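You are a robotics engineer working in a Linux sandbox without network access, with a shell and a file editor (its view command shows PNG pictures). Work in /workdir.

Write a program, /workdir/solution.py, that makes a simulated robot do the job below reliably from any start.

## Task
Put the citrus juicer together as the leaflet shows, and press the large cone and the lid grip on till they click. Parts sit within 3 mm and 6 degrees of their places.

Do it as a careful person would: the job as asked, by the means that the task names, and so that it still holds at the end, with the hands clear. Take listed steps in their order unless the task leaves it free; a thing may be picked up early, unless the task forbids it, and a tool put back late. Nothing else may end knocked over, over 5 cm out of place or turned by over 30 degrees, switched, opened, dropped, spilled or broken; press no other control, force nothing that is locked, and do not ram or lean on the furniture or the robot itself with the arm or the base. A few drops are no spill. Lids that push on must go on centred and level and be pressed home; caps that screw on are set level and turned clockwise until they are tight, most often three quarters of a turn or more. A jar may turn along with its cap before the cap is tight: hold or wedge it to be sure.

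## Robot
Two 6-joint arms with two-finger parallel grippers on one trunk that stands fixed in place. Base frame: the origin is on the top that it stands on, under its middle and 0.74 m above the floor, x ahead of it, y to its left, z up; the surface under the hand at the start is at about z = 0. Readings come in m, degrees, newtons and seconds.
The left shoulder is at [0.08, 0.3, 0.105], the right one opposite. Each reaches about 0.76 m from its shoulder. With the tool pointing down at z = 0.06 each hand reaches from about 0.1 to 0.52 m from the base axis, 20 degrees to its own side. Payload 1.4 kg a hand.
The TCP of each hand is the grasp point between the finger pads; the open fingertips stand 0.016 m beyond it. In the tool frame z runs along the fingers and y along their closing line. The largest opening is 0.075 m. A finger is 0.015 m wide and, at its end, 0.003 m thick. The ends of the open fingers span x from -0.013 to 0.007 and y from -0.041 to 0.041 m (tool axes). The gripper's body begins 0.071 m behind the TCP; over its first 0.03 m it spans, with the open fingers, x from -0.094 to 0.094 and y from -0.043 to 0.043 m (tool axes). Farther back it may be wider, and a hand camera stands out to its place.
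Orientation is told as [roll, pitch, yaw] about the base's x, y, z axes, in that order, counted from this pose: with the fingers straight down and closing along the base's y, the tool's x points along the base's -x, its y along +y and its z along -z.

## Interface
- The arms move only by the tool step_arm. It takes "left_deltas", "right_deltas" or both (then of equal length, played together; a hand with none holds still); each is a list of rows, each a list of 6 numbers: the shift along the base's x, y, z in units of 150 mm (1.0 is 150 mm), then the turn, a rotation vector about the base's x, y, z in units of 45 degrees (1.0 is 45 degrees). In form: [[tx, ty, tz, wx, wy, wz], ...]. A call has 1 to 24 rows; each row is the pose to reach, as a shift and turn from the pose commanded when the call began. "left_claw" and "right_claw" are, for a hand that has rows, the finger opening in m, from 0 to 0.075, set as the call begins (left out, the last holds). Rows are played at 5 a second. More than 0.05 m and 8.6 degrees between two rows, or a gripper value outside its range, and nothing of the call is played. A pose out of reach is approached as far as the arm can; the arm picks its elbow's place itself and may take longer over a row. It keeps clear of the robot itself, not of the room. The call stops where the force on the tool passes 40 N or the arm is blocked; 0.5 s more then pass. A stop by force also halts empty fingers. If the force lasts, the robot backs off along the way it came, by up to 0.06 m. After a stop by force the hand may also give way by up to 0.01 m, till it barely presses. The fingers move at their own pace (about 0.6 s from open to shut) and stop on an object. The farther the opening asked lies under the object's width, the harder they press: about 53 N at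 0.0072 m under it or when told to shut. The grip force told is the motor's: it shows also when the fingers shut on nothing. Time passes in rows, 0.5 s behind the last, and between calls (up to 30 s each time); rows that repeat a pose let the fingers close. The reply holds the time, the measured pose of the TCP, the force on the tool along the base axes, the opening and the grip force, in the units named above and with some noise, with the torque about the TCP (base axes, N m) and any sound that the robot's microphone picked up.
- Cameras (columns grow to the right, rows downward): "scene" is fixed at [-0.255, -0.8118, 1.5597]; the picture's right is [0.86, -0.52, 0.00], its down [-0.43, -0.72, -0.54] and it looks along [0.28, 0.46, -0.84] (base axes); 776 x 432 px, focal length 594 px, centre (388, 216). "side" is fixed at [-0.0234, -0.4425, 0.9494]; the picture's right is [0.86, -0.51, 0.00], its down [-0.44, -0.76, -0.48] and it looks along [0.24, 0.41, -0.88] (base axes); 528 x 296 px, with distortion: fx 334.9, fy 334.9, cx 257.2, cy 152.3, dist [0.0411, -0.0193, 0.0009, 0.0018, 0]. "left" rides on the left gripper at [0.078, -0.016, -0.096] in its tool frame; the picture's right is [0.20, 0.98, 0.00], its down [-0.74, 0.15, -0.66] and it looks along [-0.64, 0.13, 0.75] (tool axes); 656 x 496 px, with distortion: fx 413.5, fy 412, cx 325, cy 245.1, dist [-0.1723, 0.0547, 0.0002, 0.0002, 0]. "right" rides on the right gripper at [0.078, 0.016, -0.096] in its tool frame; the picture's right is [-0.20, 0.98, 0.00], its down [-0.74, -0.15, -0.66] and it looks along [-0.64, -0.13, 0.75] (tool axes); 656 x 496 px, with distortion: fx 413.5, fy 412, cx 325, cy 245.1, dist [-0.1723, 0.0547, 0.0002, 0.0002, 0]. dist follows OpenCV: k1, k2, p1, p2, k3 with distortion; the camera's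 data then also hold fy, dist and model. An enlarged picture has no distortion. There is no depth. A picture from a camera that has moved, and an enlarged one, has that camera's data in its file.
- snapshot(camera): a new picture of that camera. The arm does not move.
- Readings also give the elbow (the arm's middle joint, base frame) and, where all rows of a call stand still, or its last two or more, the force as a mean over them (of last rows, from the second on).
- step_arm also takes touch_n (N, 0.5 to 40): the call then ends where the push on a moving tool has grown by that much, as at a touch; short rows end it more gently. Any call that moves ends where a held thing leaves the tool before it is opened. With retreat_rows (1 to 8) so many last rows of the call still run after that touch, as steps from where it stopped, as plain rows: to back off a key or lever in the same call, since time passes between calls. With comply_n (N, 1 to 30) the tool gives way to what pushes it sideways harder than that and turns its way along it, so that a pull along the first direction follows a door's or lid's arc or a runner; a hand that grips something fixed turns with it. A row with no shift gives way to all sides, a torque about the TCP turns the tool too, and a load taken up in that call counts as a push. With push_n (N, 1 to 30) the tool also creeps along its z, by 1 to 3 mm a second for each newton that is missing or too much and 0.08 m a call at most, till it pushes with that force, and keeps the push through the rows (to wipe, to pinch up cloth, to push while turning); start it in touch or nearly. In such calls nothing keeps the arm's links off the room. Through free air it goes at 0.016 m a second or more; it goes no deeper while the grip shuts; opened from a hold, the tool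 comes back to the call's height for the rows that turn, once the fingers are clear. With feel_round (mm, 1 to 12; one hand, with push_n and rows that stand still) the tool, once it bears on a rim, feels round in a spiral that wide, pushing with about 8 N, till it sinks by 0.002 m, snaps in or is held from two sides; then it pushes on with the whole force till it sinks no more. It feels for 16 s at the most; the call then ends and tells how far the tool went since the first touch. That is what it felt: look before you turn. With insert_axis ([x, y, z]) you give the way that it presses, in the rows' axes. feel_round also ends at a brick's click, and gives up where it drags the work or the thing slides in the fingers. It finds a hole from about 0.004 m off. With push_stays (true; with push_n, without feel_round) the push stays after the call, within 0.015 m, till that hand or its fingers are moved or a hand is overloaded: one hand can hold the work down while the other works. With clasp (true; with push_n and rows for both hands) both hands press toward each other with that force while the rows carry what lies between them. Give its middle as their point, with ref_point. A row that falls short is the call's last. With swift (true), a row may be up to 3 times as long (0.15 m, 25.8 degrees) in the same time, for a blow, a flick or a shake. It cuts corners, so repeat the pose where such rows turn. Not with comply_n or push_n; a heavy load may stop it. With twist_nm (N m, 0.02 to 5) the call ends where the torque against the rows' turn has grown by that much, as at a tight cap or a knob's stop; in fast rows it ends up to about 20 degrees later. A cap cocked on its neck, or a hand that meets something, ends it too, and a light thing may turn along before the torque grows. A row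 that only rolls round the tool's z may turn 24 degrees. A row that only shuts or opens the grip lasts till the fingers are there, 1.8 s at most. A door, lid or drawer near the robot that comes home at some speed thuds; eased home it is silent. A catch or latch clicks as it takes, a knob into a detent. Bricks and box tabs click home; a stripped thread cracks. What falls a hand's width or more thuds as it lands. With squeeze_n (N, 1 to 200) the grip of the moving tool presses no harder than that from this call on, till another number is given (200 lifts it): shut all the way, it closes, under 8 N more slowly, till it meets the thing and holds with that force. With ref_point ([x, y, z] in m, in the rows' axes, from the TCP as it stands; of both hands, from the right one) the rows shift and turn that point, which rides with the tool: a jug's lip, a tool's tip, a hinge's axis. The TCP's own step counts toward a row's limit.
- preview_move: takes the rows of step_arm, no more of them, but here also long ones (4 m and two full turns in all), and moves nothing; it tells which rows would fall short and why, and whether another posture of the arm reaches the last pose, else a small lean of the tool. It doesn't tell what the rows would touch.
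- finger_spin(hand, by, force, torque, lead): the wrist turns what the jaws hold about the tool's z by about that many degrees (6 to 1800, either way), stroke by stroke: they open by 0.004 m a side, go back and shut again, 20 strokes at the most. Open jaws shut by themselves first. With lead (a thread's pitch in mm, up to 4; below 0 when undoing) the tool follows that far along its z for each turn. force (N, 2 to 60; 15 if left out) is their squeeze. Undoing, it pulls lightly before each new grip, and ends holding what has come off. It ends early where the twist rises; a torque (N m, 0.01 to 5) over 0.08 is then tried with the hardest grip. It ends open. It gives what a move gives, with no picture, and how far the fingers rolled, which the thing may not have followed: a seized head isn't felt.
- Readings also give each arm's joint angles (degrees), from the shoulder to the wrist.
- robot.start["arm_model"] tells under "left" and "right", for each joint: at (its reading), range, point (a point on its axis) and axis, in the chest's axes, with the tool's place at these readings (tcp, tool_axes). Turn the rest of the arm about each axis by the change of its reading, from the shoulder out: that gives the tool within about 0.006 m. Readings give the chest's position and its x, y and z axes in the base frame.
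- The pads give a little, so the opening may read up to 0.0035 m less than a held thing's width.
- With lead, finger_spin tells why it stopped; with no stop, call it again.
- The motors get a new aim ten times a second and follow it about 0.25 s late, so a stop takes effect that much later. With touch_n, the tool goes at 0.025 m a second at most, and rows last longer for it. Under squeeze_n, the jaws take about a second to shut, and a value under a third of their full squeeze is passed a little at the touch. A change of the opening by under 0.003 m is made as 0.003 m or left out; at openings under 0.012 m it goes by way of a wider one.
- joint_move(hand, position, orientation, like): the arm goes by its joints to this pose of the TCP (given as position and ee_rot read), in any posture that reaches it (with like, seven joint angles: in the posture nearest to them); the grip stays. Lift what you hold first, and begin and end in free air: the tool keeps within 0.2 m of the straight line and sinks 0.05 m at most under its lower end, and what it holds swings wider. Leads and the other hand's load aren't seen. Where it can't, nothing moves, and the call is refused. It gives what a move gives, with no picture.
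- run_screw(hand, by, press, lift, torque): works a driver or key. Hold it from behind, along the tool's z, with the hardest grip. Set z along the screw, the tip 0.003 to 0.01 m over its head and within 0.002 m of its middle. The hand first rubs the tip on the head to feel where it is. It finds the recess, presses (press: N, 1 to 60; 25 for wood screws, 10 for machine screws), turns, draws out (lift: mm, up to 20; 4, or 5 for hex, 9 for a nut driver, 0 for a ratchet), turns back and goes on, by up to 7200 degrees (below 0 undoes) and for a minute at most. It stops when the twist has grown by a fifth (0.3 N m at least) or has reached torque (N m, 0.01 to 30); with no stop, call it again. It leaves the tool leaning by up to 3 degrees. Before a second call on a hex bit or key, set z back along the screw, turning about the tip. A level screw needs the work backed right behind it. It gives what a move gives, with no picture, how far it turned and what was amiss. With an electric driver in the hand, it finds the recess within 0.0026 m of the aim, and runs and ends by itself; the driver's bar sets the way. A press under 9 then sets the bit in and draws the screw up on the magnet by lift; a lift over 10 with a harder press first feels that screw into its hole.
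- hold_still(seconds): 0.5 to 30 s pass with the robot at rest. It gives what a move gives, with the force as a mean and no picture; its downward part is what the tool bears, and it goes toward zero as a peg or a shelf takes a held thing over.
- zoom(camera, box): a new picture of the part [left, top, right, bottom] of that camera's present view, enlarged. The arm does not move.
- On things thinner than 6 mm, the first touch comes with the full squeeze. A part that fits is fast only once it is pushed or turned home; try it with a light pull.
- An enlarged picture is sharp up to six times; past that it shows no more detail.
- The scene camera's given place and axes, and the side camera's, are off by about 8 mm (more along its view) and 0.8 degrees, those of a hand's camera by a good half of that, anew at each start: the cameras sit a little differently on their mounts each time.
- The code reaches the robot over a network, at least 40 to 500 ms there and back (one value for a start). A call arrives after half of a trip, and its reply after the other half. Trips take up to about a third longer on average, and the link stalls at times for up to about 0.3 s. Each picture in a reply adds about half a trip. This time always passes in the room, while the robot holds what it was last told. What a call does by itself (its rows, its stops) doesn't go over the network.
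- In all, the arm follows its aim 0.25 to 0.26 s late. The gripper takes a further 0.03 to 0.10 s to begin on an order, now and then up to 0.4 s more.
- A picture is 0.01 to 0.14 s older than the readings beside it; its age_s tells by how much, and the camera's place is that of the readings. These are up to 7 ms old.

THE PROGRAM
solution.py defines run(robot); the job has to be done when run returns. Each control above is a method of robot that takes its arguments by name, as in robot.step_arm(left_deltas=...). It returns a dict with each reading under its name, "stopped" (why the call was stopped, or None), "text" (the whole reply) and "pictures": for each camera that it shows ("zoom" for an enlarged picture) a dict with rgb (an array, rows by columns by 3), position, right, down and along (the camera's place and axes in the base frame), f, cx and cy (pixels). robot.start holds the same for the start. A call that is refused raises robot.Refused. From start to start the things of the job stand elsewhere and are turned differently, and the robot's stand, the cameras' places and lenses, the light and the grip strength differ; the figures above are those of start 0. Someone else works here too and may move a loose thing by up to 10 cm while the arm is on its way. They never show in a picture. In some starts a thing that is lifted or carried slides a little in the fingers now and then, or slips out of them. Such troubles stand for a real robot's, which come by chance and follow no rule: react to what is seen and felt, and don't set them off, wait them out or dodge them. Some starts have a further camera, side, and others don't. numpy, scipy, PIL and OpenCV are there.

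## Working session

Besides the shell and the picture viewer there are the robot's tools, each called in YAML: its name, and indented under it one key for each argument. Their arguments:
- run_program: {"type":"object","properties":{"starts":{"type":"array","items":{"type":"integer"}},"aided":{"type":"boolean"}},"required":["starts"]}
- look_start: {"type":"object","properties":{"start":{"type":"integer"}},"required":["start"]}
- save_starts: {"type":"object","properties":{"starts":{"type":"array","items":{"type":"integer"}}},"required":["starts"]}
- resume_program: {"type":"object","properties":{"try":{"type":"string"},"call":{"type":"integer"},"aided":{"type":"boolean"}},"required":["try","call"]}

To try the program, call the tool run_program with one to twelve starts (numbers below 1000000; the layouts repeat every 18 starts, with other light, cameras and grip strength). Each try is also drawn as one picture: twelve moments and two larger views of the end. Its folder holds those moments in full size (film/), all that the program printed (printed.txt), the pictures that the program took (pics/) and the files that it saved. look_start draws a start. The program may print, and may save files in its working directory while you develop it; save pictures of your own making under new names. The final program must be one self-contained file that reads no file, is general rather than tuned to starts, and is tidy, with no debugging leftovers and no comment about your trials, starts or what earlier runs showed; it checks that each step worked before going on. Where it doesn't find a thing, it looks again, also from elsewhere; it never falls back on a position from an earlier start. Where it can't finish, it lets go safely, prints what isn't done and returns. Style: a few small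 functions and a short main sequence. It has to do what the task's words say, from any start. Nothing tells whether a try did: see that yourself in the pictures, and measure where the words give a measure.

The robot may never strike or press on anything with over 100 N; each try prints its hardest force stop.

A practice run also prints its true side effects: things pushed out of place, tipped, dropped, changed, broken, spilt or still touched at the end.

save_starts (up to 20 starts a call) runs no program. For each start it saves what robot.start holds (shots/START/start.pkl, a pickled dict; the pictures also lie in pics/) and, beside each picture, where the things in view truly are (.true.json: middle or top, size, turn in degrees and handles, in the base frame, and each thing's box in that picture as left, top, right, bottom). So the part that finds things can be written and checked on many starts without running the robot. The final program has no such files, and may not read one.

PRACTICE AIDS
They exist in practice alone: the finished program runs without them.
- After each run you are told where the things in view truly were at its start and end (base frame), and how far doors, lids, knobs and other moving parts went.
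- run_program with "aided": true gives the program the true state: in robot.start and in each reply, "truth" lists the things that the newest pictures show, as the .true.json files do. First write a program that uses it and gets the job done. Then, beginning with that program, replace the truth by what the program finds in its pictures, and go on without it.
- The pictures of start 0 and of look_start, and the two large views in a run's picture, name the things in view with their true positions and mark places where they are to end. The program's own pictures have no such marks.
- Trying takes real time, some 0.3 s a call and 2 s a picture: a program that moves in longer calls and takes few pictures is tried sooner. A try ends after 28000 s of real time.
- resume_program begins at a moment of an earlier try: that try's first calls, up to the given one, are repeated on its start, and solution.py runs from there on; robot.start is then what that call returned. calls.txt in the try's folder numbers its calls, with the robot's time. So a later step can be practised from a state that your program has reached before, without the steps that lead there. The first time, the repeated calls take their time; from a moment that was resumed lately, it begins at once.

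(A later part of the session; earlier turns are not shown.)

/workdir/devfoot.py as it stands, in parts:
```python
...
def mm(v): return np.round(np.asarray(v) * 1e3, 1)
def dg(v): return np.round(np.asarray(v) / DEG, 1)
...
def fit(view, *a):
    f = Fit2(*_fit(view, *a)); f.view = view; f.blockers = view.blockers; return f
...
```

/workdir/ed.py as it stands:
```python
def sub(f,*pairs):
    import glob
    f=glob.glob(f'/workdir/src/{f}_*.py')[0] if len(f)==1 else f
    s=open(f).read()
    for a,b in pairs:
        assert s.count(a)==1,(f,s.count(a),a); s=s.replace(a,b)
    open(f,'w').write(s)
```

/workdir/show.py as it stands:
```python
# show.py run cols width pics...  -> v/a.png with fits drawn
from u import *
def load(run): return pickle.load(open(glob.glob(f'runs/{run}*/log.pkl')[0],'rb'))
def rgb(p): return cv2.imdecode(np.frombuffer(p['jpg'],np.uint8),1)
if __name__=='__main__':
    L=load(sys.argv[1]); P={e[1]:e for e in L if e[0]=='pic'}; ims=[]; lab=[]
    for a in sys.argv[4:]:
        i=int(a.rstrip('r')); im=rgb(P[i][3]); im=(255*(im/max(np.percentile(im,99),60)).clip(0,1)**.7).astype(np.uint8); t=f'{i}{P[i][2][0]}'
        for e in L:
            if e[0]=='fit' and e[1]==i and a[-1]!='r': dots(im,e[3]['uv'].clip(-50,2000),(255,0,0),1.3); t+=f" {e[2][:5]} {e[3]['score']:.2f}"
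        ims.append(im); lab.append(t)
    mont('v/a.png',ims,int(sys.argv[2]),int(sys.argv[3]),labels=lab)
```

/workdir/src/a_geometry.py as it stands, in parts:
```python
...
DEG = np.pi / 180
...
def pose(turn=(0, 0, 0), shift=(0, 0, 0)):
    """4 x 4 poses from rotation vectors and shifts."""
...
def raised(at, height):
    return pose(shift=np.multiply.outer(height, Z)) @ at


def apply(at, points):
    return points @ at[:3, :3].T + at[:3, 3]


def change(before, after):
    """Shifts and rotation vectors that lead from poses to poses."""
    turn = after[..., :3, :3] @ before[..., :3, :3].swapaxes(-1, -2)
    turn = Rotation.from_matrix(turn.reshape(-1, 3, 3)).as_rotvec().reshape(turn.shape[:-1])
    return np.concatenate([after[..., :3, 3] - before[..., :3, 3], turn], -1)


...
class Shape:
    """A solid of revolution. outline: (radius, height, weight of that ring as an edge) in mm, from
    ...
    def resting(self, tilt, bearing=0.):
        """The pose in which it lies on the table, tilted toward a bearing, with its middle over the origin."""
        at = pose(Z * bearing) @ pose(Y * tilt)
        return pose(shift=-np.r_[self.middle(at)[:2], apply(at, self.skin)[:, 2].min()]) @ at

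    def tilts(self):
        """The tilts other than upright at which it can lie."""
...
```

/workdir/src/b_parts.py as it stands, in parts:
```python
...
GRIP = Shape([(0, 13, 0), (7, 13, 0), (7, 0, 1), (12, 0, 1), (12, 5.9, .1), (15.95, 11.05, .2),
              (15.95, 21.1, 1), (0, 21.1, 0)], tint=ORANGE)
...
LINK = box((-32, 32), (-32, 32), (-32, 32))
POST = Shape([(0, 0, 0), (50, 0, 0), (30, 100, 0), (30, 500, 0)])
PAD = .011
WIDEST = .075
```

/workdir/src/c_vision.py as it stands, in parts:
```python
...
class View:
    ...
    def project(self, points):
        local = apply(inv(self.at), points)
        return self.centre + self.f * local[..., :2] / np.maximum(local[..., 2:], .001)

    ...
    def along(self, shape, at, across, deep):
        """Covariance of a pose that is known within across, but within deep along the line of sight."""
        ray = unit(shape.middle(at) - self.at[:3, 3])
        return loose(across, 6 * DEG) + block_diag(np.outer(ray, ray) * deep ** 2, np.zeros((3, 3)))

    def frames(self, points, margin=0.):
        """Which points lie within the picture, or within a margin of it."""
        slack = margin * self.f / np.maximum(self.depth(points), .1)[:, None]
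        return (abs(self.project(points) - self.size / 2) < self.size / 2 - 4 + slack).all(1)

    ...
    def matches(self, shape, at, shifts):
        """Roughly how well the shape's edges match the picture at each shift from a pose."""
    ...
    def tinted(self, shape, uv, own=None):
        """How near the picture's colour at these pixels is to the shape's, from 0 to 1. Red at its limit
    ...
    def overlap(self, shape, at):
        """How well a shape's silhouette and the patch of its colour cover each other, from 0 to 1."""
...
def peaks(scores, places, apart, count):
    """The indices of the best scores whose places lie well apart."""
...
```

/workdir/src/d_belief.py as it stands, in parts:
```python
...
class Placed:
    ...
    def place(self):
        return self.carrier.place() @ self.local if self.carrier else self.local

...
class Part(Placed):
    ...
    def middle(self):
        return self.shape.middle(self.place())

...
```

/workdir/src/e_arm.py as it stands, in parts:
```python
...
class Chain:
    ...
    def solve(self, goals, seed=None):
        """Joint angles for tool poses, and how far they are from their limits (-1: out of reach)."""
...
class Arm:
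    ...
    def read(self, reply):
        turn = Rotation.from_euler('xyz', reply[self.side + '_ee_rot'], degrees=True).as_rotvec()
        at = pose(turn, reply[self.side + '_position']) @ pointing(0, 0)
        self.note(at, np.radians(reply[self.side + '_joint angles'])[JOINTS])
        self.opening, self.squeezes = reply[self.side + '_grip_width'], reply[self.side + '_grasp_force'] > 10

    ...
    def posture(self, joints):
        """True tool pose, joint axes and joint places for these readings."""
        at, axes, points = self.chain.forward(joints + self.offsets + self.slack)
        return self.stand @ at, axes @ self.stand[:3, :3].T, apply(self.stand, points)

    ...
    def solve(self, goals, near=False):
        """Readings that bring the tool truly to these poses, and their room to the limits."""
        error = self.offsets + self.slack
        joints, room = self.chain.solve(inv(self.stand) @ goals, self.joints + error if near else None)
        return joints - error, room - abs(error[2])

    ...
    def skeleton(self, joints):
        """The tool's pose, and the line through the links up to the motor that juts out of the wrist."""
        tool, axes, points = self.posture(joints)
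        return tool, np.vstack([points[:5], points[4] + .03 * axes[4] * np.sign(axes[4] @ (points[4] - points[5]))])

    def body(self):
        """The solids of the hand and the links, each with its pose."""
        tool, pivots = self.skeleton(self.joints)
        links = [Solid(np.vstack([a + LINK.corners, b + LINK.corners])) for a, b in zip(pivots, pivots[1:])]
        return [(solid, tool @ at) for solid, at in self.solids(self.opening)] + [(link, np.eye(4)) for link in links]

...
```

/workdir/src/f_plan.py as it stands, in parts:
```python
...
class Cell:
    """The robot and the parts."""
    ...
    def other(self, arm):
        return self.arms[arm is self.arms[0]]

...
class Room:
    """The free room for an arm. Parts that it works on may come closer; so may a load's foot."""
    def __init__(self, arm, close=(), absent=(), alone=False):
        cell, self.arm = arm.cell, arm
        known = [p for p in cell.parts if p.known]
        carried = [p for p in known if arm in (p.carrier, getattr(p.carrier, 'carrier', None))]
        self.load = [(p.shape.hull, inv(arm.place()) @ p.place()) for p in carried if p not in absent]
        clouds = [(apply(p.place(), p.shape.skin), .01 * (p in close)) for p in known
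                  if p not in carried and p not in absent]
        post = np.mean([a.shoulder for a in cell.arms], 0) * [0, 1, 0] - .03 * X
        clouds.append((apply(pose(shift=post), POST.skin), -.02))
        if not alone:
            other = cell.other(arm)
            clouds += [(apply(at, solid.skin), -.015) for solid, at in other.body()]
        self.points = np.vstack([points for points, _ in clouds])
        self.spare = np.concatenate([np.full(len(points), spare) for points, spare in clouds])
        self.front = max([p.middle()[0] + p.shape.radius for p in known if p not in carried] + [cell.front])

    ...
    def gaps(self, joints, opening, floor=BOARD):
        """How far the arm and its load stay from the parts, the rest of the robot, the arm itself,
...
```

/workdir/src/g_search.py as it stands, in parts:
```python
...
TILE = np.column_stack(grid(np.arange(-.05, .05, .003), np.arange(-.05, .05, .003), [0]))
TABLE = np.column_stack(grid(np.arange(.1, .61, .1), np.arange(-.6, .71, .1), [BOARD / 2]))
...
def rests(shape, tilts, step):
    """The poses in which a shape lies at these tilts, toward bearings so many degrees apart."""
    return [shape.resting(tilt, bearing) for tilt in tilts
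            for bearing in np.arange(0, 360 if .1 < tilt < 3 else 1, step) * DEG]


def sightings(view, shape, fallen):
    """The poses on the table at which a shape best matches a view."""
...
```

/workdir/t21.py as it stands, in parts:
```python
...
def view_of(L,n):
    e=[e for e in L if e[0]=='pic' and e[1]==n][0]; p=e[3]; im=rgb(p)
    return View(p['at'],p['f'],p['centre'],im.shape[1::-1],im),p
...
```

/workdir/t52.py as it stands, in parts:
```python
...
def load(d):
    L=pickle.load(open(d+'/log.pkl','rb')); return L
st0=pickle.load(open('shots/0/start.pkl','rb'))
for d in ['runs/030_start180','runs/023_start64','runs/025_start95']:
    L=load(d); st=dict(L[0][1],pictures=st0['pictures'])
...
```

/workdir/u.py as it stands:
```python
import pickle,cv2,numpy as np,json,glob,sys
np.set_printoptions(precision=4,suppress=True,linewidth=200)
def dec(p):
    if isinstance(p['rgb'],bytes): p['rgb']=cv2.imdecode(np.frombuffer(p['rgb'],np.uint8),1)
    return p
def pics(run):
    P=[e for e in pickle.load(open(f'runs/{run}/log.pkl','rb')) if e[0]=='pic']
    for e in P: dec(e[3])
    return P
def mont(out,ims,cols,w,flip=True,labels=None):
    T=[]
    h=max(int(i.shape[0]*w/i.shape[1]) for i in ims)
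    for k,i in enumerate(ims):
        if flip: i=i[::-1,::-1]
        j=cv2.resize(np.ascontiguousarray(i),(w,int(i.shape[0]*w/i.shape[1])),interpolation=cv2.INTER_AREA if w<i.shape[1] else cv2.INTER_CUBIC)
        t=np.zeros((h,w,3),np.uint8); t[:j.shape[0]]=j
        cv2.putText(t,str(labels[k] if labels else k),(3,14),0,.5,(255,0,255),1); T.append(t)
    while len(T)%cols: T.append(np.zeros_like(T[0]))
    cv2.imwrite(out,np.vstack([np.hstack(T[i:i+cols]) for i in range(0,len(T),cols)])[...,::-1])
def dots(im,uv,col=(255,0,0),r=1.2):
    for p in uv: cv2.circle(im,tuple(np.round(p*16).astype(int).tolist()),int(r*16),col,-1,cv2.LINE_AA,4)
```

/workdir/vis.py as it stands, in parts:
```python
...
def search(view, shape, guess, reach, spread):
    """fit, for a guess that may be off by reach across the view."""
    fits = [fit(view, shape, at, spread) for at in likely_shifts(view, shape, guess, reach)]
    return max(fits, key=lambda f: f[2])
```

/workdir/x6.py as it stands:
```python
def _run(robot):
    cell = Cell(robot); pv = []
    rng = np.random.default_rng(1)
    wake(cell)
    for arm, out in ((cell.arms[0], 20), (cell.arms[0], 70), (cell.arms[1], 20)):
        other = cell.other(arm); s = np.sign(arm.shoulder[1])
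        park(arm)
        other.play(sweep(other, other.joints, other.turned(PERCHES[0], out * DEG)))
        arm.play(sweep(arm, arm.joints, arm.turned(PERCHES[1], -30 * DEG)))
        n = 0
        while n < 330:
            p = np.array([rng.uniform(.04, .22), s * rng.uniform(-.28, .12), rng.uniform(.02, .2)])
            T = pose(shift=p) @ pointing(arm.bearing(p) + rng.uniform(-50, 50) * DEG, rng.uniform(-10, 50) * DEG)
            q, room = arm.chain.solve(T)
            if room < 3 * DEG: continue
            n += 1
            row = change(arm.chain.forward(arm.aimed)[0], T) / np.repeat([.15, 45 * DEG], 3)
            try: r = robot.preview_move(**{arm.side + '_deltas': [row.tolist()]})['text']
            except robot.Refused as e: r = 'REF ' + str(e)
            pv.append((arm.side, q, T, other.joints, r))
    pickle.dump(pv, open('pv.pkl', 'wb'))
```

run_program:
  starts: [0]
  aided: true

```text
start 0: the program ran to its end; ended at 405 s after 1006 calls; force stops 0; side effects: none; picture: runs/031_start0/film.png
truly, at the start (base frame, m): juicer motor base middle [0.399, -0.002, 0.038], turned -80.0 degrees; drive shaft middle [0.255, 0.159, 0.062], turned -85.0 degrees; juice jug middle [0.249, 0.348, 0.051], turned -111.0 degrees; green collar middle [0.325, 0.186, 0.015], turned 65.0 degrees; white strainer middle [0.297, -0.355, 0.028], turned -90.0 degrees; pulp disc middle [0.468, 0.221, 0.017], turned 10.0 degrees; small cone middle [0.202, -0.181, 0.03], turned 148.0 degrees; juicer lid middle [0.445, -0.21, 0.045], turned -90.0 degrees; large cone middle [0.418, 0.401, 0.037], turned -66.0 degrees; lid grip middle [0.445, -0.342, 0.019], turned -15.0 degrees; blue drying board middle [0.365, 0.288, 0.017], turned -85.0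 degrees; blue drying board middle [0.375, -0.28, 0.004], turned -90.0 degrees; red napkin middle [0.308, -0.572, 0.021], its own corners [[0.313, -0.552, 0.001], [0.404, -0.596, 0.002], [0.371, -0.49, 0.001], [0.207, -0.534, 0.001]], 33% lying open; juicer leaflet middle [0.669, -0.011, 0.133], turned -90.0 degrees
truly, at the end (base frame, m): juicer motor base middle [0.399, -0.002, 0.038], turned -80.0 degrees; drive shaft middle [0.255, 0.159, 0.062], turned -85.0 degrees; juice jug middle [0.249, 0.348, 0.051], turned -111.0 degrees; green collar middle [0.325, 0.186, 0.015], turned 65.0 degrees; white strainer middle [0.297, -0.355, 0.028], turned -90.0 degrees; pulp disc middle [0.468, 0.221, 0.017], turned 10.0 degrees; small cone middle [0.202, -0.181, 0.03], turned 148.0 degrees; juicer lid middle [0.445, -0.21, 0.045], turned -90.0 degrees; large cone middle [0.418, 0.401, 0.037], turned -66.0 degrees; lid grip middle [0.445, -0.342, 0.019], turned -15.0 degrees; blue drying board middle [0.365, 0.288, 0.017], turned -85.0 degrees; blue drying board middle [0.375, -0.28, 0.004], turned -90.0 degrees; juicer leaflet middle [0.669, -0.011, 0.133], turned -90.0 degrees
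calls 16 t 287.7 cpu 7
```

```bash
cd /workdir && cat > t53.py <<'EOF'
from t10 import *
import re,collections
st0=pickle.load(open('shots/0/start.pkl','rb'))
class R: start=st0
cell=Cell(R)
pv=pickle.load(open('runs/031_start0/pv.pkl','rb'))
print(collections.Counter(re.sub(r'[\d.]+','N',r)[:160] for *_,r in pv).most_common(12))
rows=[]
for side,q,T,oq,r in pv:
    a=cell.arms[side=='right']; o=cell.other(a); a.joints=q; o.joints=oq; a.opening=.075
    post=np.c_[np.full(60,-.03),np.zeros(60),np.linspace(0,.6,60)]
    col=np.linspace(o.shoulder*[1,1,0],o.shoulder+.05*Z,20)
    own=np.linspace(a.shoulder*[1,1,0],a.shoulder+.05*Z,20)
    up=np.linspace(*o.skeleton(o.joints)[1][1:3],20)
    g=np.array([[s.gaps(apply(inv(at),P)).min() for s,at in a.body()] for P in (post,col,up,own)])*1e3
    rows.append((side,round(np.degrees(oq[0])),"body" in r,r,g,q,T))
pickle.dump(rows,open('v/rows.pkl','wb'))
EOF
python t53.py; python show.py 030_start185 3 420 211 212 213 214 215 216
```

```text
[('every row is in reach', 818), ("left hand would fall short: row N (row N: the arm would meet the robot's body; short by N m and N degrees; no clear posture reaches the last pose from here; it ", 46), ("left hand would fall short: row N (row N: the arm would meet the robot's body; short by N m and N degrees; no clear posture reaches the last pose from here)", 35), ('left hand would fall short: row N (row N: the arm would meet the other arm; short by N m and N degrees; no clear posture reaches the last pose from here; it doe', 25), ("right hand would fall short: row N (row N: the arm would meet the robot's body; short by N m and N degrees; no clear posture reaches the last pose from here; it", 24), ('left hand would fall short: row N (row N: the arm would meet the other arm; short by N m and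 N degrees; no clear posture reaches the last pose from here)', 13), ('right hand would fall short: row N (row N: the arm would meet the other arm; short by N m and N degrees; no clear posture reaches the last pose from here; it do', 12), ("right hand would fall short: row N (row N: the arm would meet the robot's body; short by N m and N degrees; no clear posture reaches the last pose from here)", 10), ("right hand would fall short: row N (row N: the arm would meet the robot's body; short by N m and N degrees; another posture of the arm reaches the last pose)", 3), ('right hand would fall short: row N (row N: the arm would meet the other arm; short by N m and N degrees; no clear posture reaches the last pose from here)', 3), ("left hand would fall short: row N (row N: the arm would meet the robot's body; short by N m and N degrees; another posture of the arm reaches the last pose)", 1)]
```

View /workdir/v/a.png

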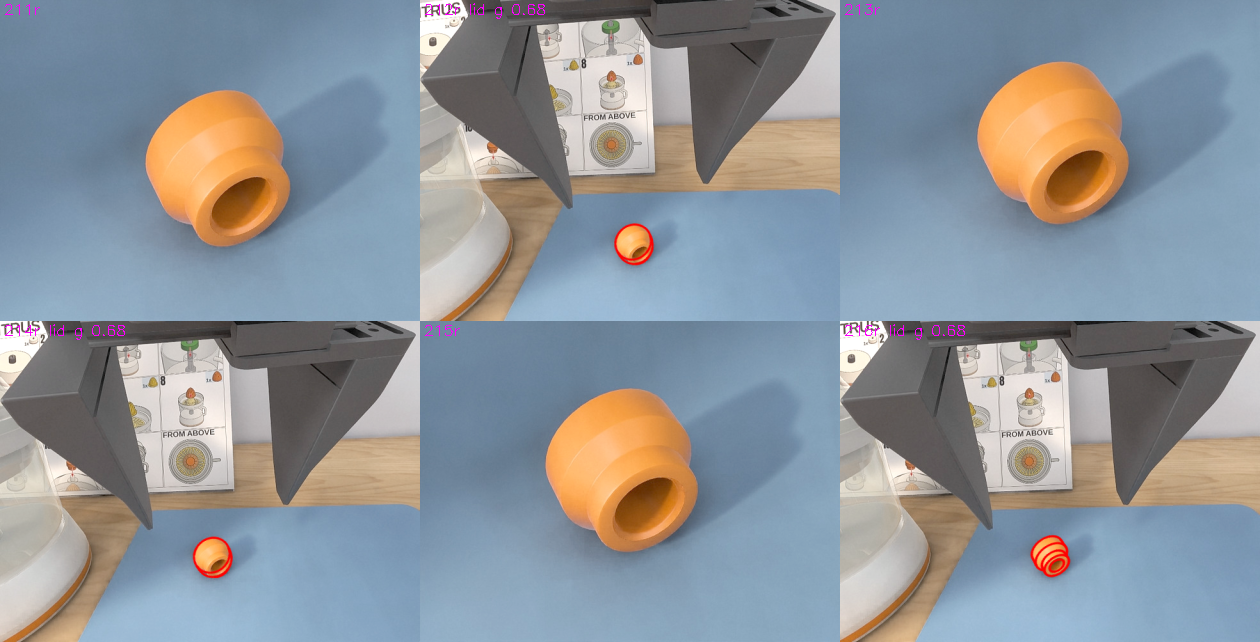

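```bash
cd /workdir && cat t47.py; cat t21.py | head -30
```

```text
from t21 import *
L=load('029_start167')
for n in (204,208,217,219):
    v,p=view_of(L,n); t=p['truth']['lid grip']; print(n,'f',v.f,'cam',v.at[:3,3])
    hint=pose(shift=np.array(t['centre'])+[-.0115,-.0094,-.011+.004])@GRIP.resting(np.pi)
    for g in [hint]+sightings(v,GRIP,True)[:4]:
        f=fit(v,GRIP,g,v.along(GRIP,g,.006,.025)); print('  ',mm(GRIP.middle(g)),g[:3,2].round(2),'->',mm(GRIP.middle(f.at)),f.at[:3,2].round(2),round(f.score,2),round(v.overlap(GRIP,f.at),2))
from t10 import *
from show import load,rgb
def view_of(L,n):
    e=[e for e in L if e[0]=='pic' and e[1]==n][0]; p=e[3]; im=rgb(p)
    return View(p['at'],p['f'],p['centre'],im.shape[1::-1],im),p
if __name__=='__main__':
  for run,n,shape,name,fallen in (('022_start37',163,GRIP,'lid grip',True),('022_start37',172,GRIP,'lid grip',True),('022_start36',25,JUG,'juice jug',False),('022_start39',80,COLLAR,'green collar',True)):
    v,p=view_of(load(run),n); t=p['truth'][name]; print(run,n,t['centre'],t['tilt'],'cam',v.at[:3,3],'f',v.f)
    for g in sightings(v,shape,fallen):
        f=fit(v,shape,g,v.along(shape,g,.006,.025)); print('  ',mm(shape.middle(g)),g[:3,2],'->',mm(shape.middle(f.at)),f.at[:3,2],round(f.score,2),round(v.overlap(shape,f.at),2))
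    if shape.tint:
        uv=v.project(np.array(t['centre'])[None]); lv=np.log(v.sample(uv[None])+8)[0,0]; print('tint',lv[:2]-lv[1:],uv)
```

```bash
cd /workdir && cat > t54.py <<'EOF'
import pickle,numpy as np
np.set_printoptions(precision=0,suppress=True,linewidth=200)
R=pickle.load(open('v/rows.pkl','rb'))
ok=np.array([r[4] for r in R if 'every row' in r[3]])
print('min over ok: rows post, othercol, otherupper, owncol; cols f+ f- h1 h2 cam l0..l4'); print(ok.min(0)); print(np.percentile(ok,1,axis=0))
for side,oq,b,r,g,q,T in R:
    if b:
        import re
        sh=float(re.search(r'short by ([\d.]+)',r)[1])*1e3
        if sh<25: print(side[0],oq,int(sh),'post',g[0,[0,1,2,3,4,6,7,8,9]],'col',g[1,:5],'up',g[2,:5].min().round(),'own',g[3,:5].min().round(),T[:3,3]*1e3)
EOF
python t54.py
```

```text
min over ok: rows post, othercol, otherupper, owncol; cols f+ f- h1 h2 cam l0..l4
[[  4.   9.  14.  -0.  13. 248.  84.  18.   7.   2.]
 [ 58.  52.  61.  81. 106. 548. 331. 151.  72.  50.]
 [ 39.  33.  47.  77.  98. 505. 287.  59.  44.  23.]
 [107. 114. 108. 111.  57. -32. -38. 113. 121. 158.]]
[[ 32.  26.  28.  33.  29. 248. 104.  36.  38.  38.]
 [ 82.  68.  86. 116. 144. 548. 347. 183. 112.  97.]
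 [ 64.  57.  63.  85. 146. 505. 305. 111.  69.  42.]
 [142. 136. 128. 140.  79. -32. -35. 145. 152. 177.]]
l -20 9 post [ 97.  -4.   9.  24.  72. 248.  69.  -3. -11.] col [284. 251. 295. 329. 365.] up 207.0 own 198.0 [ 44. -11. 185.]
l -20 11 post [142.  40.  54.  69. 167. 248.  70.  70.  71.] col [306. 306. 304. 318. 448.] up 294.0 own 96.0 [ 69. 101.  48.]
l -20 23 post [157. 149. 134. 103.  58. 126.  63.  90. 139.] col [124.  54.  72. 109. 199.] up 56.0 own 330.0 [  88. -165.   38.]
l -20 23 post [143.  41.  55.  70. 124. 216.  73.  75.  78.] col [172. 218. 184. 218. 337.] up 169.0 own 190.0 [ 72. -29.  55.]
l -20 16 post [133. 111.  97.  67.  22. 172.  63.  64. 104.] col [178. 119. 145. 179. 259.] up 99.0 own 285.0 [  90. -112.  105.]
l -20 11 post [183. 160. 139.  91.  71. 133.  53.  71. 126.] col [ 88.  67.  95. 129. 203.] up 55.0 own 334.0 [  69. -200.   71.]
l -20 7 post [160.  58.  72.  87. 109. 219.  87.  89.  95.] col [218. 211. 213. 232. 354.] up 225.0 own 166.0 [92.  8. 44.]
l -20 13 post [125.  64.  59.  47.  48. 175.  55.  55.  86.] col [140. 134. 146. 180. 273.] up 134.0 own 233.0 [  60. -102.   40.]
l -20 18 post [129.  27.  42.  57. 122. 248.  82.  28.  18.] col [317. 258. 276. 312. 400.] up 243.0 own 142.0 [48. 48. 63.]
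l -20 4 post [107.   5.  20.  40. 148. 237.  73.  74.  77.] col [213. 272. 231. 267. 345.] up 184.0 own 223.0 [ 63. -11. 138.]
l -20 11 post [ 92.  56.  53.  68.   9. 163.  64.  66.  90.] col [236. 164. 173. 194. 315.] up 166.0 own 258.0 [ 42. -24.  62.]
l -20 6 post [169.  77.  93. 125. 221. 249. 175. 146. 146.] col [331. 331. 343. 377. 464.] up 318.0 own 73.0 [111.  80.  23.]
l -20 24 post [227. 164. 163. 173. 113.  78.  78. 178. 217.] col [ 79.  27.  38.  72. 174.] up 33.0 own 363.0 [  98. -189.   56.]
l -20 9 post [154. 164. 135.  95.  72. 125.  60.  84. 132.] col [179.  77.  92. 116. 192.] up 72.0 own 346.0 [ 110. -158.   26.]
l -20 18 post [133.  31.  46.  61. 128. 227.  63.  64.  65.] col [246. 246. 246. 261. 404.] up 255.0 own 143.0 [66. 41. 60.]
l -20 12 post [103.  41.  38.  53. 182. 229.  70.  71.  72.] col [247. 320. 256. 277. 415.] up 246.0 own 156.0 [106.  72.  49.]
l -20 22 post [176. 193. 170. 172. 101.  86.  84. 175. 211.] col [158.  57.  71. 101. 160.] up 51.0 own 389.0 [  94. -173.   62.]
l -20 16 post [218. 116. 131. 146. 215. 250. 201. 171. 163.] col [382. 333. 342. 378. 455.] up 330.0 own 76.0 [135.  87.  50.]
l -20 12 post [132.  30.  45.  60. 149. 248. 102.  99. 104.] col [216. 267. 226. 263. 372.] up 204.0 own 174.0 [ 65. -24.  80.]
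l -20 12 post [142.  40.  54.  69. 129. 183.  64.  66.  79.] col [169. 227. 170. 196. 349.] up 170.0 own 203.0 [ 80. -15.  60.]
l -20 5 post [ 57.  47.  34.  49. 185. 248.  42.  16.  11.] col [286. 358. 295. 315. 439.] up 288.0 own 92.0 [ 46. 102.  28.]
l -70 19 post [150.  48.  62.  77. 144. 248.  92.  91.  95.] col [233. 233. 245. 279. 375.] up 232.0 own 148.0 [84. -2. 33.]
l -70 16 post [131.  56.  72. 106. 200. 248. 165. 123. 109.] col [327. 327. 339. 373. 471.] up 308.0 own 74.0 [79. 74. 30.]
l -70 7 post [108.  74.  57.  27.  11. 200.  39.  38.  65.] col [193. 169. 182. 216. 297.] up 111.0 own 270.0 [ 55. -95. 138.]
l -70 13 post [151. 108.  92.  69.  39. 219.  93.  96. 104.] col [289. 189. 202. 218. 292.] up 181.0 own 240.0 [138. -41.  45.]
l -70 10 post [273. 171. 186. 201. 200.  97.  93. 180. 225.] col [ 42.  66.  51.  85. 194.] up 49.0 own 378.0 [ 113. -200.   38.]
l -70 7 post [138.  36.  51.  66. 140. 248. 132.  72.  57.] col [293. 293. 300. 334. 424.] up 262.0 own 122.0 [68. 25. 71.]
l -70 24 post [137.  35.  49.  64. 135. 248.  56.  55.  55.] col [313. 278. 276. 290. 434.] up 249.0 own 126.0 [41. 91. 36.]
l -70 13 post [ 54.  21.   1.  18. 154. 248.  23.  16.  12.] col [269. 328. 288. 324. 402.] up 215.0 own 192.0 [ 40.  54. 169.]
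l -70 12 post [ 82.  -2.   3.  27. 140. 248.  65.  58.  58.] col [254. 313. 272. 309. 379.] up 202.0 own 176.0 [ 42.  19. 158.]
l -70 19 post [121. 108.  86.  32.  18. 223.  47.  45.  55.] col [253. 186. 220. 254. 265.] up 131.0 own 296.0 [116. -77. 148.]
l -70 16 post [ 95.  58.  50.  50.  13. 164.  56.  56.  82.] col [213. 144. 155. 179. 303.] up 158.0 own 237.0 [ 51. -43.  24.]
l -70 21 post [ 85.  28.  40.  74. 165. 248. 114. 113. 118.] col [225. 283. 254. 288. 366.] up 214.0 own 176.0 [47.  2. 77.]
l -70 18 post [118.  16.  30.  45. 115. 248. 105.  32.   8.] col [314. 275. 280. 314. 397.] up 231.0 own 155.0 [ 46.  27. 103.]
l -70 17 post [235. 176. 166. 127. 124. 148.  97. 112. 165.] col [122.  58.  76. 112. 193.] up 62.0 own 356.0 [ 133. -204.   34.]
l -70 23 post [113.  11.  26.  41. 158. 248.  49.  42.  40.] col [287. 287. 287. 303. 450.] up 273.0 own 104.0 [46. 84. 68.]
l -70 20 post [116.  14.  29.  44. 143. 248.  68.  68.  69.] col [215. 269. 228. 264. 376.] up 211.0 own 145.0 [62. 14. 67.]
r -20 18 post [ 64. 166.  79. 110. 196. 248. 176. 124. 110.] col [334. 343. 346. 380. 462.] up 320.0 own 72.0 [ 89. -77.  41.]
r -20 4 post [122. 153. 103.  56.  35. 214.  76.  78.  87.] col [157. 234. 185. 219. 272.] up 135.0 own 279.0 [132.  91.  93.]
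r -20 5 post [ 38. 140.  53.  68.  98. 248.  78.  38.  36.] col [260. 319. 278. 314. 402.] up 246.0 own 171.0 [ 67. -43.  75.]
r -20 7 post [ 55. 157.  70.  85. 113. 248.  98.  49.  45.] col [267. 326. 285. 322. 411.] up 264.0 own 149.0 [ 80. -55.  36.]
r -20 15 post [108. 139. 104. 119.  21. 156. 103. 120. 140.] col [155. 257. 169. 184. 268.] up 153.0 own 265.0 [94. 39. 23.]
r -20 8 post [103. 128.  91.  66.  13. 176.  67.  70. 104.] col [137. 196. 166. 201. 276.] up 111.0 own 271.0 [ 91.  93. 123.]
r -20 8 post [ 23.  77.  19.  22. 159. 229.  38.  36.  35.] col [321. 249. 258. 279. 405.] up 239.0 own 180.0 [ 82. -64.  95.]
r -20 21 post [ 28.  93.  23.  33. 166. 233.  47.  45.  44.] col [319. 256. 256. 276. 437.] up 250.0 own 114.0 [ 76. -90.  48.]
r -20 14 post [ 38. 140.  52.  67. 132. 248.  96.  49.  48.] col [267. 298. 279. 313. 390.] up 252.0 own 125.0 [ 64. -42.  61.]
r -20 19 post [149. 149. 128.  76.  54. 165.  72.  75. 104.] col [140. 241. 154. 169. 227.] up 136.0 own 304.0 [143. 110.  29.]
r -20 19 post [109. 185. 100. 113. 108. 146.  74.  80. 132.] col [114.  73.  83. 117. 222.] up 69.0 own 310.0 [ 50. 180.  38.]
r -20 22 post [151. 210. 146. 154.  94.  89.  77. 160. 201.] col [ 42.  86.  43.  76. 189.] up 51.0 own 336.0 [ 94. 172.  38.]
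r -20 20 post [  6. 108.  21.  36. 152. 248.  56.  38.  36.] col [275. 275. 277. 300. 437.] up 283.0 own 106.0 [ 44. -74.  86.]
r -20 17 post [ 41.  61.  12. -18.  23. 249.  17. -28. -11.] col [177. 235. 228. 263. 305.] up 170.0 own 268.0 [ 45.  60. 140.]
```

```bash
cd /workdir && cat > t55.py <<'EOF'
from t10 import *
import re
st0=pickle.load(open('shots/0/start.pkl','rb'))
class R: start=st0
cell=Cell(R)
pv=pickle.load(open('runs/031_start0/pv.pkl','rb'))
fa=0;fr=0;n=0
for side,q,T,oq,r in pv:
    a=cell.arms[side=='right']; o=cell.other(a); a.joints=q; o.joints=oq; a.opening=.075
    g=Room(a,alone=True).gaps(q,.075,0)
    good=g[1:].min()>.012; ok='every row' in r
    if ok and g[3]>.012: n+=1; fr+=not good
    if good and not ok:
        fa+=1; cam=(T@a.eye.local)[:3,3]
        print(side[0],round(np.degrees(oq[0])),'body' if 'body' in r else 'arm ',re.search(r'short by ([\d.]+)',r)[1],(g[1:4]*1e3).round(),'tool',(T[:3,3]*1e3).round(),T[:3,2],'cam',(cam*1e3).round())
print(fa,fr,n)
EOF
python t55.py; cat > t56.py <<'EOF'
from t21 import *
L=load('030_start185')
for n in (211,213,215,217):
    v,p=view_of(L,n); t=p['truth']['lid grip']; print(n,'f',v.f,'cam',v.at[:3,3])
    hint=pose(shift=np.r_[np.array(t['centre'][:2])+[-.011,-.006],.008])@GRIP.resting(np.pi/2,30*DEG)
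    for g in [hint]+sightings(v,GRIP,True)[:4]:
        f=fit(v,GRIP,g,v.along(GRIP,g,.006,.025)); print('  ',mm(GRIP.middle(g)),g[:3,2].round(2),'->',mm(GRIP.middle(f.at)),f.at[:3,2].round(2),round(f.score,2),round(v.overlap(GRIP,f.at),2))
EOF
python t56.py
```

```text
l -20 arm  0.024 [ 36. 184. 117.] tool [ 116. -238.  134.] [-0.06 -0.55 -0.83] cam [ 113. -118.  172.]
l -20 arm  0.019 [ 15. 168. 178.] tool [ 117. -231.  194.] [ 0.27 -0.58 -0.77] cam [  51. -127.  218.]
l -20 arm  0.005 [ 46. 193.  28.] tool [ 176. -249.   45.] [ 0.32 -0.43 -0.84] cam [  93. -164.   85.]
l -20 arm  0.011 [ 17. 161.  62.] tool [  84. -193.   79.] [-0.18 -0.26 -0.95] cam [131. -98. 147.]
l -20 body 0.041 [ 14. 207.  16.] tool [ 121. -221.   32.] [ 0.3  -0.65 -0.7 ] cam [  55. -115.   45.]
l -20 body 0.024 [ 21. 125.  39.] tool [  98. -189.   56.] [ 0.01 -0.18 -0.98] cam [ 80. -95. 137.]
l -20 arm  0.009 [ 47. 192. 104.] tool [ 125. -245.  120.] [-0.13 -0.63 -0.76] cam [ 135. -122.  144.]
l -20 body 0.06 [ 12. 146.  14.] tool [  61. -185.   30.] [ 0.05 -0.05 -1.  ] cam [ -12. -139.  122.]
l -20 arm  0.013 [34. 99. 32.] tool [ 116. -164.   48.] [ 0.01 -0.06 -1.  ] cam [ 89. -83. 140.]
l -20 body 0.022 [ 27. 158.  46.] tool [  94. -173.   62.] [ 0.13 -0.1  -0.99] cam [  12. -128.  146.]
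l -20 arm  0.007 [ 44. 165.  41.] tool [ 162. -229.   58.] [ 0.31 -0.26 -0.92] cam [  68. -170.  116.]
l -20 body 0.016 [66. 24. 34.] tool [135.  87.  50.] [ 0.18 -0.71 -0.68] cam [ 90. 204.  59.]
l -20 arm  0.019 [ 17. 171.  64.] tool [  75. -226.   81.] [-0.22 -0.38 -0.9 ] cam [ 118. -121.  134.]
l -20 arm  0.039 [ 46. 192.  34.] tool [ 134. -254.   51.] [-0.1  -0.53 -0.84] cam [ 141. -135.   91.]
l -20 arm  0.051 [ 21. 212.  47.] tool [  90. -261.   63.] [-0.06 -0.66 -0.75] cam [  85. -138.   84.]
l -70 arm  0.014 [ 26. 195.  77.] tool [ 139. -244.   93.] [ 0.29 -0.58 -0.76] cam [  70. -142.  117.]
l -70 arm  0.033 [ 49. 191. 125.] tool [ 131. -266.  140.] [-0.12 -0.67 -0.73] cam [ 138. -142.  159.]
l -70 arm  0.056 [ 14. 164.  98.] tool [ 104. -222.  115.] [ 0.21 -0.42 -0.88] cam [  39. -127.  164.]
l -70 arm  0.02 [ 35. 140. 149.] tool [ 130. -191.  166.] [ 0.16 -0.43 -0.89] cam [ 77. -89. 217.]
l -70 arm  0.047 [ 19. 179. 106.] tool [ 116. -232.  122.] [ 0.22 -0.5  -0.84] cam [  54. -130.  161.]
l -70 body 0.01 [ 37. 179.  21.] tool [ 113. -200.   38.] [-0.22 -0.28 -0.93] cam [ 166. -106.  101.]
l -70 arm  0.004 [ 29. 189.  61.] tool [ 116. -197.   78.] [ 0.1  -0.42 -0.9 ] cam [ 74. -92. 131.]
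l -70 arm  0.007 [ 30. 165.  99.] tool [  92. -193.  116.] [-0.26 -0.33 -0.91] cam [148. -96. 171.]
l -70 arm  0.003 [ 33. 111. 130.] tool [ 113. -136.  147.] [-0.   -0.23 -0.97] cam [ 99. -38. 224.]
l -70 body 0.017 [ 42. 225.  18.] tool [ 133. -204.   34.] [ 0.09 -0.72 -0.69] cam [102. -83.  45.]
l -70 arm  0.039 [ 26. 213.  59.] tool [ 124. -262.   76.] [ 0.15 -0.61 -0.78] cam [  80. -148.  103.]
l -70 arm  0.037 [ 17. 180.  96.] tool [  58. -213.  112.] [-0.34 -0.41 -0.85] cam [ 120. -112.  153.]
l -70 arm  0.049 [ 32. 180. 174.] tool [ 111. -231.  191.] [-0.02 -0.62 -0.78] cam [ 100. -109.  218.]
l -70 arm  0.022 [ 31. 193. 124.] tool [  57. -248.  141.] [-0.45 -0.58 -0.68] cam [ 121. -141.  149.]
l -70 arm  0.04 [ 34. 195.  57.] tool [  84. -267.   73.] [-0.34 -0.53 -0.78] cam [ 136. -156.  100.]
r -20 body 0.018 [17. 26. 25.] tool [ 89. -77.  41.] [ 0.1   0.68 -0.73] cam [  54. -196.   57.]
r -20 arm  0.007 [ 57. 191. 131.] tool [108. 272. 155.] [-0.41  0.65 -0.65] cam [160. 159. 157.]
r -20 arm  0.022 [ 36. 140.  70.] tool [130. 229.  87.] [ 0.06  0.38 -0.92] cam [ 96. 124. 146.]
r -20 arm  0.009 [ 54. 206. 113.] tool [147. 268. 129.] [-0.05  0.71 -0.7 ] cam [139. 144. 140.]
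r -20 arm  0.041 [ 39. 175. 165.] tool [103. 279. 180.] [-0.22  0.68 -0.7 ] cam [124. 156. 190.]
r -20 arm  0.03 [ 22. 217. 128.] tool [107. 256. 145.] [ 0.08  0.72 -0.68] cam [ 78. 135. 153.]
r -20 arm  0.073 [ 13. 205.  51.] tool [ 76. 266.  67.] [-0.08  0.56 -0.83] cam [ 77. 146. 102.]
r -20 body 0.019 [ 16. 203.  22.] tool [ 50. 180.  38.] [-0.29  0.63 -0.72] cam [86. 61. 53.]
r -20 body 0.022 [ 20. 164.  22.] tool [ 94. 172.  38.] [ 0.02  0.2  -0.98] cam [ 70.  77. 116.]
r -20 body 0.046 [ 34. 212.  42.] tool [123. 259.  59.] [ 0.01  0.56 -0.83] cam [104. 140.  94.]
r -20 arm  0.02 [ 44. 171.  24.] tool [153. 245.  41.] [ 0.16  0.4  -0.9 ] cam [ 96. 147.  93.]
r -20 arm  0.006 [ 41. 174. 102.] tool [ 85. 226. 118.] [-0.41  0.46 -0.79] cam [154. 125. 145.]
42 175 789
211 f 1376.6 cam [ 0.2731 -0.2233  0.1928]
   [ 416. -200.   24.] [0.87 0.5  0.  ] -> [ 416.  -199.6   24.6] [0.87 0.5  0.  ] 0.6 0.81
   [ 422.  -199.    17.3] [-0.2   0.17  0.97] -> [ 418.  -199.2   21.9] [-0.2   0.16  0.97] 0.37 0.79
   [ 428.  -196.    18.9] [-0.94  0.    0.34] -> [ 422.7 -198.8   24.2] [-0.88  0.1   0.45] 0.31 0.74
   [ 422.  -196.    17.3] [-0.26  0.    0.97] -> [ 418.7 -198.3   22.5] [-0.33  0.03  0.94] 0.38 0.74
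   [ 425.  -196.    18.9] [-0.88 -0.32  0.34] -> [ 418.1 -197.7   27.1] [-0.86 -0.28  0.43] 0.37 0.77
213 f 1443.6 cam [ 0.2689 -0.2247  0.1863]
   [ 416. -200.   24.] [0.87 0.5  0.  ] -> [ 415.9 -200.5   24.2] [0.87 0.5  0.  ] 0.59 0.82
   [ 428.  -196.    18.9] [-0.88 -0.32  0.34] -> [ 416.8 -198.6   27.7] [-0.87 -0.28  0.39] 0.36 0.78
   [ 422.  -199.    17.3] [-0.24  0.09  0.97] -> [ 419.5 -200.    18.3] [-0.35  0.08  0.93] 0.39 0.75
   [ 422.  -199.    17.3] [-0.26  0.    0.97] -> [ 413.8 -200.5   25.3] [-0.32 -0.    0.95] 0.37 0.78
   [ 428.  -199.    18.9] [-0.94  0.    0.34] -> [ 429.2 -197.8   17.8] [-0.91  0.1   0.39] 0.32 0.7
215 f 1471.7 cam [ 0.2666 -0.2253  0.1867]
   [ 416. -200.   24.] [0.87 0.5  0.  ] -> [ 415.6 -199.9   23.6] [0.87 0.5  0.  ] 0.59 0.82
   [ 428.  -196.    18.9] [-0.94  0.    0.34] -> [ 421.3 -199.    24.8] [-0.92  0.1   0.38] 0.29 0.74
   [ 428.  -196.    18.9] [-0.88 -0.32  0.34] -> [ 416.2 -198.    27.3] [-0.87 -0.29  0.39] 0.36 0.78
   [ 419.  -199.    17.3] [-0.2   0.17  0.97] -> [ 413.7 -200.3   25.1] [-0.16  0.16  0.97] 0.37 0.79
   [ 425.  -199.    18.9] [-0.88  0.32  0.34] -> [ 430.2 -198.3   15.6] [-0.88  0.24  0.4 ] 0.33 0.69
217 f 1424.0 cam [ 0.2686 -0.2247  0.1866]
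   [ 416. -200.   24.] [0.87 0.5  0.  ] -> [ 415.5 -200.1   23.7] [0.87 0.5  0.  ] 0.59 0.82
   [ 428.  -196.    18.9] [-0.94  0.    0.34] -> [ 429.1 -197.3   16.9] [-0.91  0.11  0.39] 0.34 0.7
   [ 419.  -199.    17.3] [-0.24  0.09  0.97] -> [ 417.  -199.5   21.5] [-0.21  0.13  0.97] 0.38 0.79
   [ 422.  -199.    17.3] [-0.2   0.17  0.97] -> [ 416.9 -199.6   21.7] [-0.21  0.14  0.97] 0.37 0.79
   [ 431.  -193.    18.9] [-0.88 -0.32  0.34] -> [ 416.5 -198.2   27.1] [-0.86 -0.31  0.41] 0.33 0.78
```

```bash
cd /workdir && python - <<'EOF'
from ed import sub
sub('b',("POST = Shape([(0, 0, 0), (50, 0, 0), (30, 100, 0), (30, 500, 0)])\n","POST = Shape([(0, 0, 0), (50, 0, 0), (30, 100, 0), (30, 500, 0)])\nSHOULDER = Shape([(0, 0, 0), (55, 0, 0), (55, 150, 0), (45, 280, 0)])\n"))
sub('f',("""        post = np.mean([a.shoulder for a in cell.arms], 0) * [0, 1, 0] - .03 * X
        clouds.append((apply(pose(shift=post), POST.skin), -.02))
        if not alone:
            other = cell.other(arm)
            clouds +=""","""        other = cell.other(arm)
        clouds += [(POST.skin + (arm.shoulder + other.shoulder) / 2 * Y - .03 * X, -.02),
                   (SHOULDER.skin + other.shoulder * [1, 1, 0], -.02)]
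        if not alone:
            clouds +="""))
EOF
python t55.py; cat > t56.py <<'EOF'
from t21 import *
L=load('030_start185')
for n in (211,212,213,215,217):
    v,p=view_of(L,n); shape=GRIP
    probes = shape.middle(np.eye(4)) + .6 * shape.radius * np.array([X, Y, -X, -Y, 0 * X])
    print(n,np.degrees(shape.tilts()))
    for tilt in [0, 15 * DEG, *shape.tilts()]:
      found=[]
      for centre in TABLE[v.frames(TABLE + probes[-1], .05)]:
        places = centre + TILE
        places = places[v.tinted(shape, v.project(places[:, None] + probes)).mean(1) > .4]
        if len(places):
            for rest in rests(shape,[tilt],20):
                scores = v.matches(shape, pose(shift=places.mean(0)) @ rest, places - places.mean(0))
                found += [(scores[i], pose(shift=places[i]) @ rest) for i in peaks(scores, places, .012, 2)]
      found.sort(key=lambda s:-s[0])
      print('  tilt',round(np.degrees(tilt)),[(round(s,3),round(np.degrees(np.arctan2(at[1,2],at[0,2]))),round(fit(v,shape,at,v.along(shape,at,.006,.025)).score,2)) for s,at in found[:5]])
EOF
python t56.py | sed 's/np.float64//g'
```

```text
l -20 body 0.016 [66. 24. 34.] tool [135.  87.  50.] [ 0.18 -0.71 -0.68] cam [ 90. 204.  59.]
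l -70 arm  0.003 [ 15. 111. 130.] tool [ 113. -136.  147.] [-0.   -0.23 -0.97] cam [ 99. -38. 224.]
r -20 body 0.018 [17. 26. 25.] tool [ 89. -77.  41.] [ 0.1   0.68 -0.73] cam [  54. -196.   57.]
3 220 789
211 [ 90.      70.3298 180.    ]
  tilt 0 [((0.151), 0, (0.31)), ((0.094), 0, (0.24))]
  tilt 15 [((0.187), 140, (0.37)), ((0.172), 180, (0.38)), ((0.162), 120, (0.39)), ((0.158), 160, (0.37)), ((0.158), -140, (0.32))]
  tilt 90 [((0.155), 20, (0.59)), ((0.147), 180, (0.32)), ((0.139), 40, (0.6)), ((0.118), -160, (0.26)), ((0.114), 160, (0.29))]
  tilt 70 [((0.182), 180, (0.34)), ((0.166), -160, (0.37)), ((0.161), 160, (0.31)), ((0.145), 40, (0.33)), ((0.121), -140, (0.3))]
  tilt 180 [((0.09), 0, (0.22)), ((0.057), 0, (0.1)), ((0.002), 0, (0.12))]
212 [ 90.      70.3298 180.    ]
  tilt 0 [((0.154), 0, (0.55)), ((0.128), 0, (0.33)), ((0.052), 0, (0.33)), ((0.004), 0, (0.19)), ((0.0), 0, (0.16))]
  tilt 15 [((0.207), 140, (0.67)), ((0.205), 180, (0.65)), ((0.196), -140, (0.61)), ((0.196), 160, (0.68)), ((0.19), -160, (0.62))]
  tilt 90 [((0.168), 20, (0.65)), ((0.166), 180, (0.48)), ((0.162), 40, (0.67)), ((0.147), -160, (0.69)), ((0.146), 160, (0.4))]
  tilt 70 [((0.236), -160, (0.6)), ((0.232), 180, (0.52)), ((0.19), 160, (0.55)), ((0.168), -160, (0.76)), ((0.166), -140, (0.47))]
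  tilt 180 [((0.142), 0, (0.37)), ((0.038), 0, (0.31)), ((0.017), 0, (0.36)), ((0.011), 0, (0.25)), ((0.008), 0, (0.14))]
213 [ 90.      70.3298 180.    ]
  tilt 0 [((0.165), 0, (0.29)), ((0.12), 0, (0.26)), ((0.002), 0, (0.09))]
  tilt 15 [((0.232), 160, (0.37)), ((0.214), 180, (0.33)), ((0.212), 140, (0.42)), ((0.206), 120, (0.42)), ((0.197), 100, (0.34))]
  tilt 90 [((0.193), 40, (0.58)), ((0.185), 20, (0.58)), ((0.161), 180, (0.34)), ((0.156), 160, (0.28)), ((0.135), -160, (0.47))]
  tilt 70 [((0.237), -160, (0.36)), ((0.213), 180, (0.3)), ((0.211), 160, (0.31)), ((0.184), -140, (0.3)), ((0.138), 40, (0.31))]
  tilt 180 [((0.13), 0, (0.23)), ((0.078), 0, (0.17)), ((0.002), 0, (0.07)), ((0.001), 0, (0.07))]
215 [ 90.      70.3298 180.    ]
  tilt 0 [((0.174), 0, (0.27)), ((0.128), 0, (0.27)), ((0.006), 0, (0.1))]
  tilt 15 [((0.217), 140, (0.38)), ((0.202), 160, (0.37)), ((0.201), 180, (0.37)), ((0.197), 120, (0.41)), ((0.194), -160, (0.36))]
  tilt 90 [((0.192), 40, (0.58)), ((0.19), 20, (0.58)), ((0.182), 180, (0.34)), ((0.148), 160, (0.28)), ((0.137), -40, (0.21))]
  tilt 70 [((0.243), 180, (0.33)), ((0.217), -160, (0.36)), ((0.203), 160, (0.33)), ((0.177), -140, (0.25)), ((0.154), 40, (0.29))]
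  tilt 180 [((0.119), 0, (0.24)), ((0.06), 0, (0.2)), ((0.011), 0, (0.1))]
217 [ 90.      70.3298 180.    ]
  tilt 0 [((0.136), 0, (0.3)), ((0.083), 0, (0.25))]
  tilt 15 [((0.187), 160, (0.4)), ((0.18), 140, (0.37)), ((0.176), 120, (0.43)), ((0.176), 100, (0.41)), ((0.165), 180, (0.36))]
  tilt 90 [((0.174), 20, (0.59)), ((0.171), 40, (0.59)), ((0.124), 180, (0.34)), ((0.117), 160, (0.27)), ((0.112), -40, (0.25))]
  tilt 70 [((0.189), 180, (0.33)), ((0.177), -160, (0.36)), ((0.169), 160, (0.32)), ((0.139), -140, (0.31)), ((0.128), 40, (0.31))]
  tilt 180 [((0.101), 0, (0.23)), ((0.067), 0, (0.16)), ((0.01), 0, (0.09))]
```

```bash
cd /workdir && cat > t57.py <<'EOF'
from t10 import *
st0=pickle.load(open('shots/0/start.pkl','rb'))
for d,n,side in (('runs/030_start178',307,1),('runs/023_start64',394,0),('runs/025_start95',912,1)):
    L=pickle.load(open(d+'/log.pkl','rb'))
    class R: start=dict(L[0][1],pictures=st0['pictures'])
    cell=Cell(R); a=cell.arms[side]
    for e in L:
        if e[0]=='call' and e[2]!='zoom' and e[1]<=n: a.read(e[4])
    print(d,np.degrees(a.joints),np.degrees(a.chain.limits.T))
    for h in (.02,.03,.04,.05,.07):
        goal=raised(a.place(),h); q,room=a.solve(goal,near=True); c=change(goal,a.posture(q)[0])
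        print('  ',h,np.degrees(q),room,mm(c[:3]),dg(c[3:]))
EOF
python t57.py
```

```text
runs/030_start178 [42.93 32.19 56.77 61.05 96.39 11.09] [[-148.  -88.   20.  -88.    2. -118.]
 [ 173.  118.  175.   88.  178.  118.]]
   0.02 [42.93 34.3  48.63 67.08 96.39 11.09] 0.3650892226163094 [-0. -0. -0.] [ 0. -0.  0.]
   0.03 [42.93 35.86 43.59 70.56 96.39 11.09] 0.30430912664740073 [-0. -0. -0.] [ 0. -0.  0.]
   0.04 [42.93 37.99 37.42 74.59 96.39 11.09] 0.23399981194177388 [-0. -0. -0.] [ 0. -0.  0.]
   0.05 [42.93 41.37 28.77 79.87 96.39 11.09] 0.14183976456740077 [-0. -0. -0.] [ 0. -0.  0.]
   0.07 [42.93 43.05 20.01 86.98 96.38 11.09] -1.0 [-9.7 -9.  -0.4] [-0.  0. -0.]
runs/023_start64 [ 38.54  31.92  57.85  58.49 101.07  21.79] [[-148.  -88.   20.  -88.    2. -118.]
 [ 173.  118.  175.   88.  178.  118.]]
   0.02 [ 38.54  33.87  49.99  64.4  101.07  21.79] 0.411869963312707 [-0.  0. -0.] [-0. -0. -0.]
   0.03 [ 38.54  35.31  45.19  67.77 101.07  21.79] 0.35312069239185195 [-0.  0. -0.] [-0. -0. -0.]
   0.04 [ 38.54  37.23  39.43  71.59 101.07  21.79] 0.28632407041783137 [-0.  0. -0.] [-0. -0. -0.]
   0.05 [ 38.54  40.1   31.8   76.36 101.07  21.79] 0.20317586898557183 [-0.  0. -0.] [-0. -0. -0.]
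   0.07 [ 38.53  39.16  27.89  81.3  101.06  21.8 ] -1.0 [-12.3   9.8   0.3] [0.  0.1 0. ]
runs/025_start95 [ 45.17  23.67  35.06  71.37 100.43  12.94] [[-148.  -88.   20.  -88.    2. -118.]
 [ 173.  118.  175.   88.  178.  118.]]
   0.02 [ 45.16  35.5   20.    88.   100.43  12.93] -1.0 [ -7.4  -7.5 -68.1] [-9.5  9.4  0. ]
   0.03 [ 45.16  45.88  20.    88.   100.43  12.91] -1.0 [  11.1   11.2 -158.4] [-16.9  16.8   0. ]
   0.04 [ 45.16  27.73  20.    87.2  100.43  12.94] -1.0 [-25.9 -26.1 -29.9] [-3.4  3.4  0. ]
   0.05 [ 45.16  50.12  20.    88.   100.43  12.9 ] -1.0 [  15.7   15.8 -212.4] [-19.9  19.8   0. ]
   0.07 [ 45.16  51.75  20.    88.   100.42  12.9 ] -1.0 [  17.    17.1 -245.6] [-21.   20.9   0. ]
```

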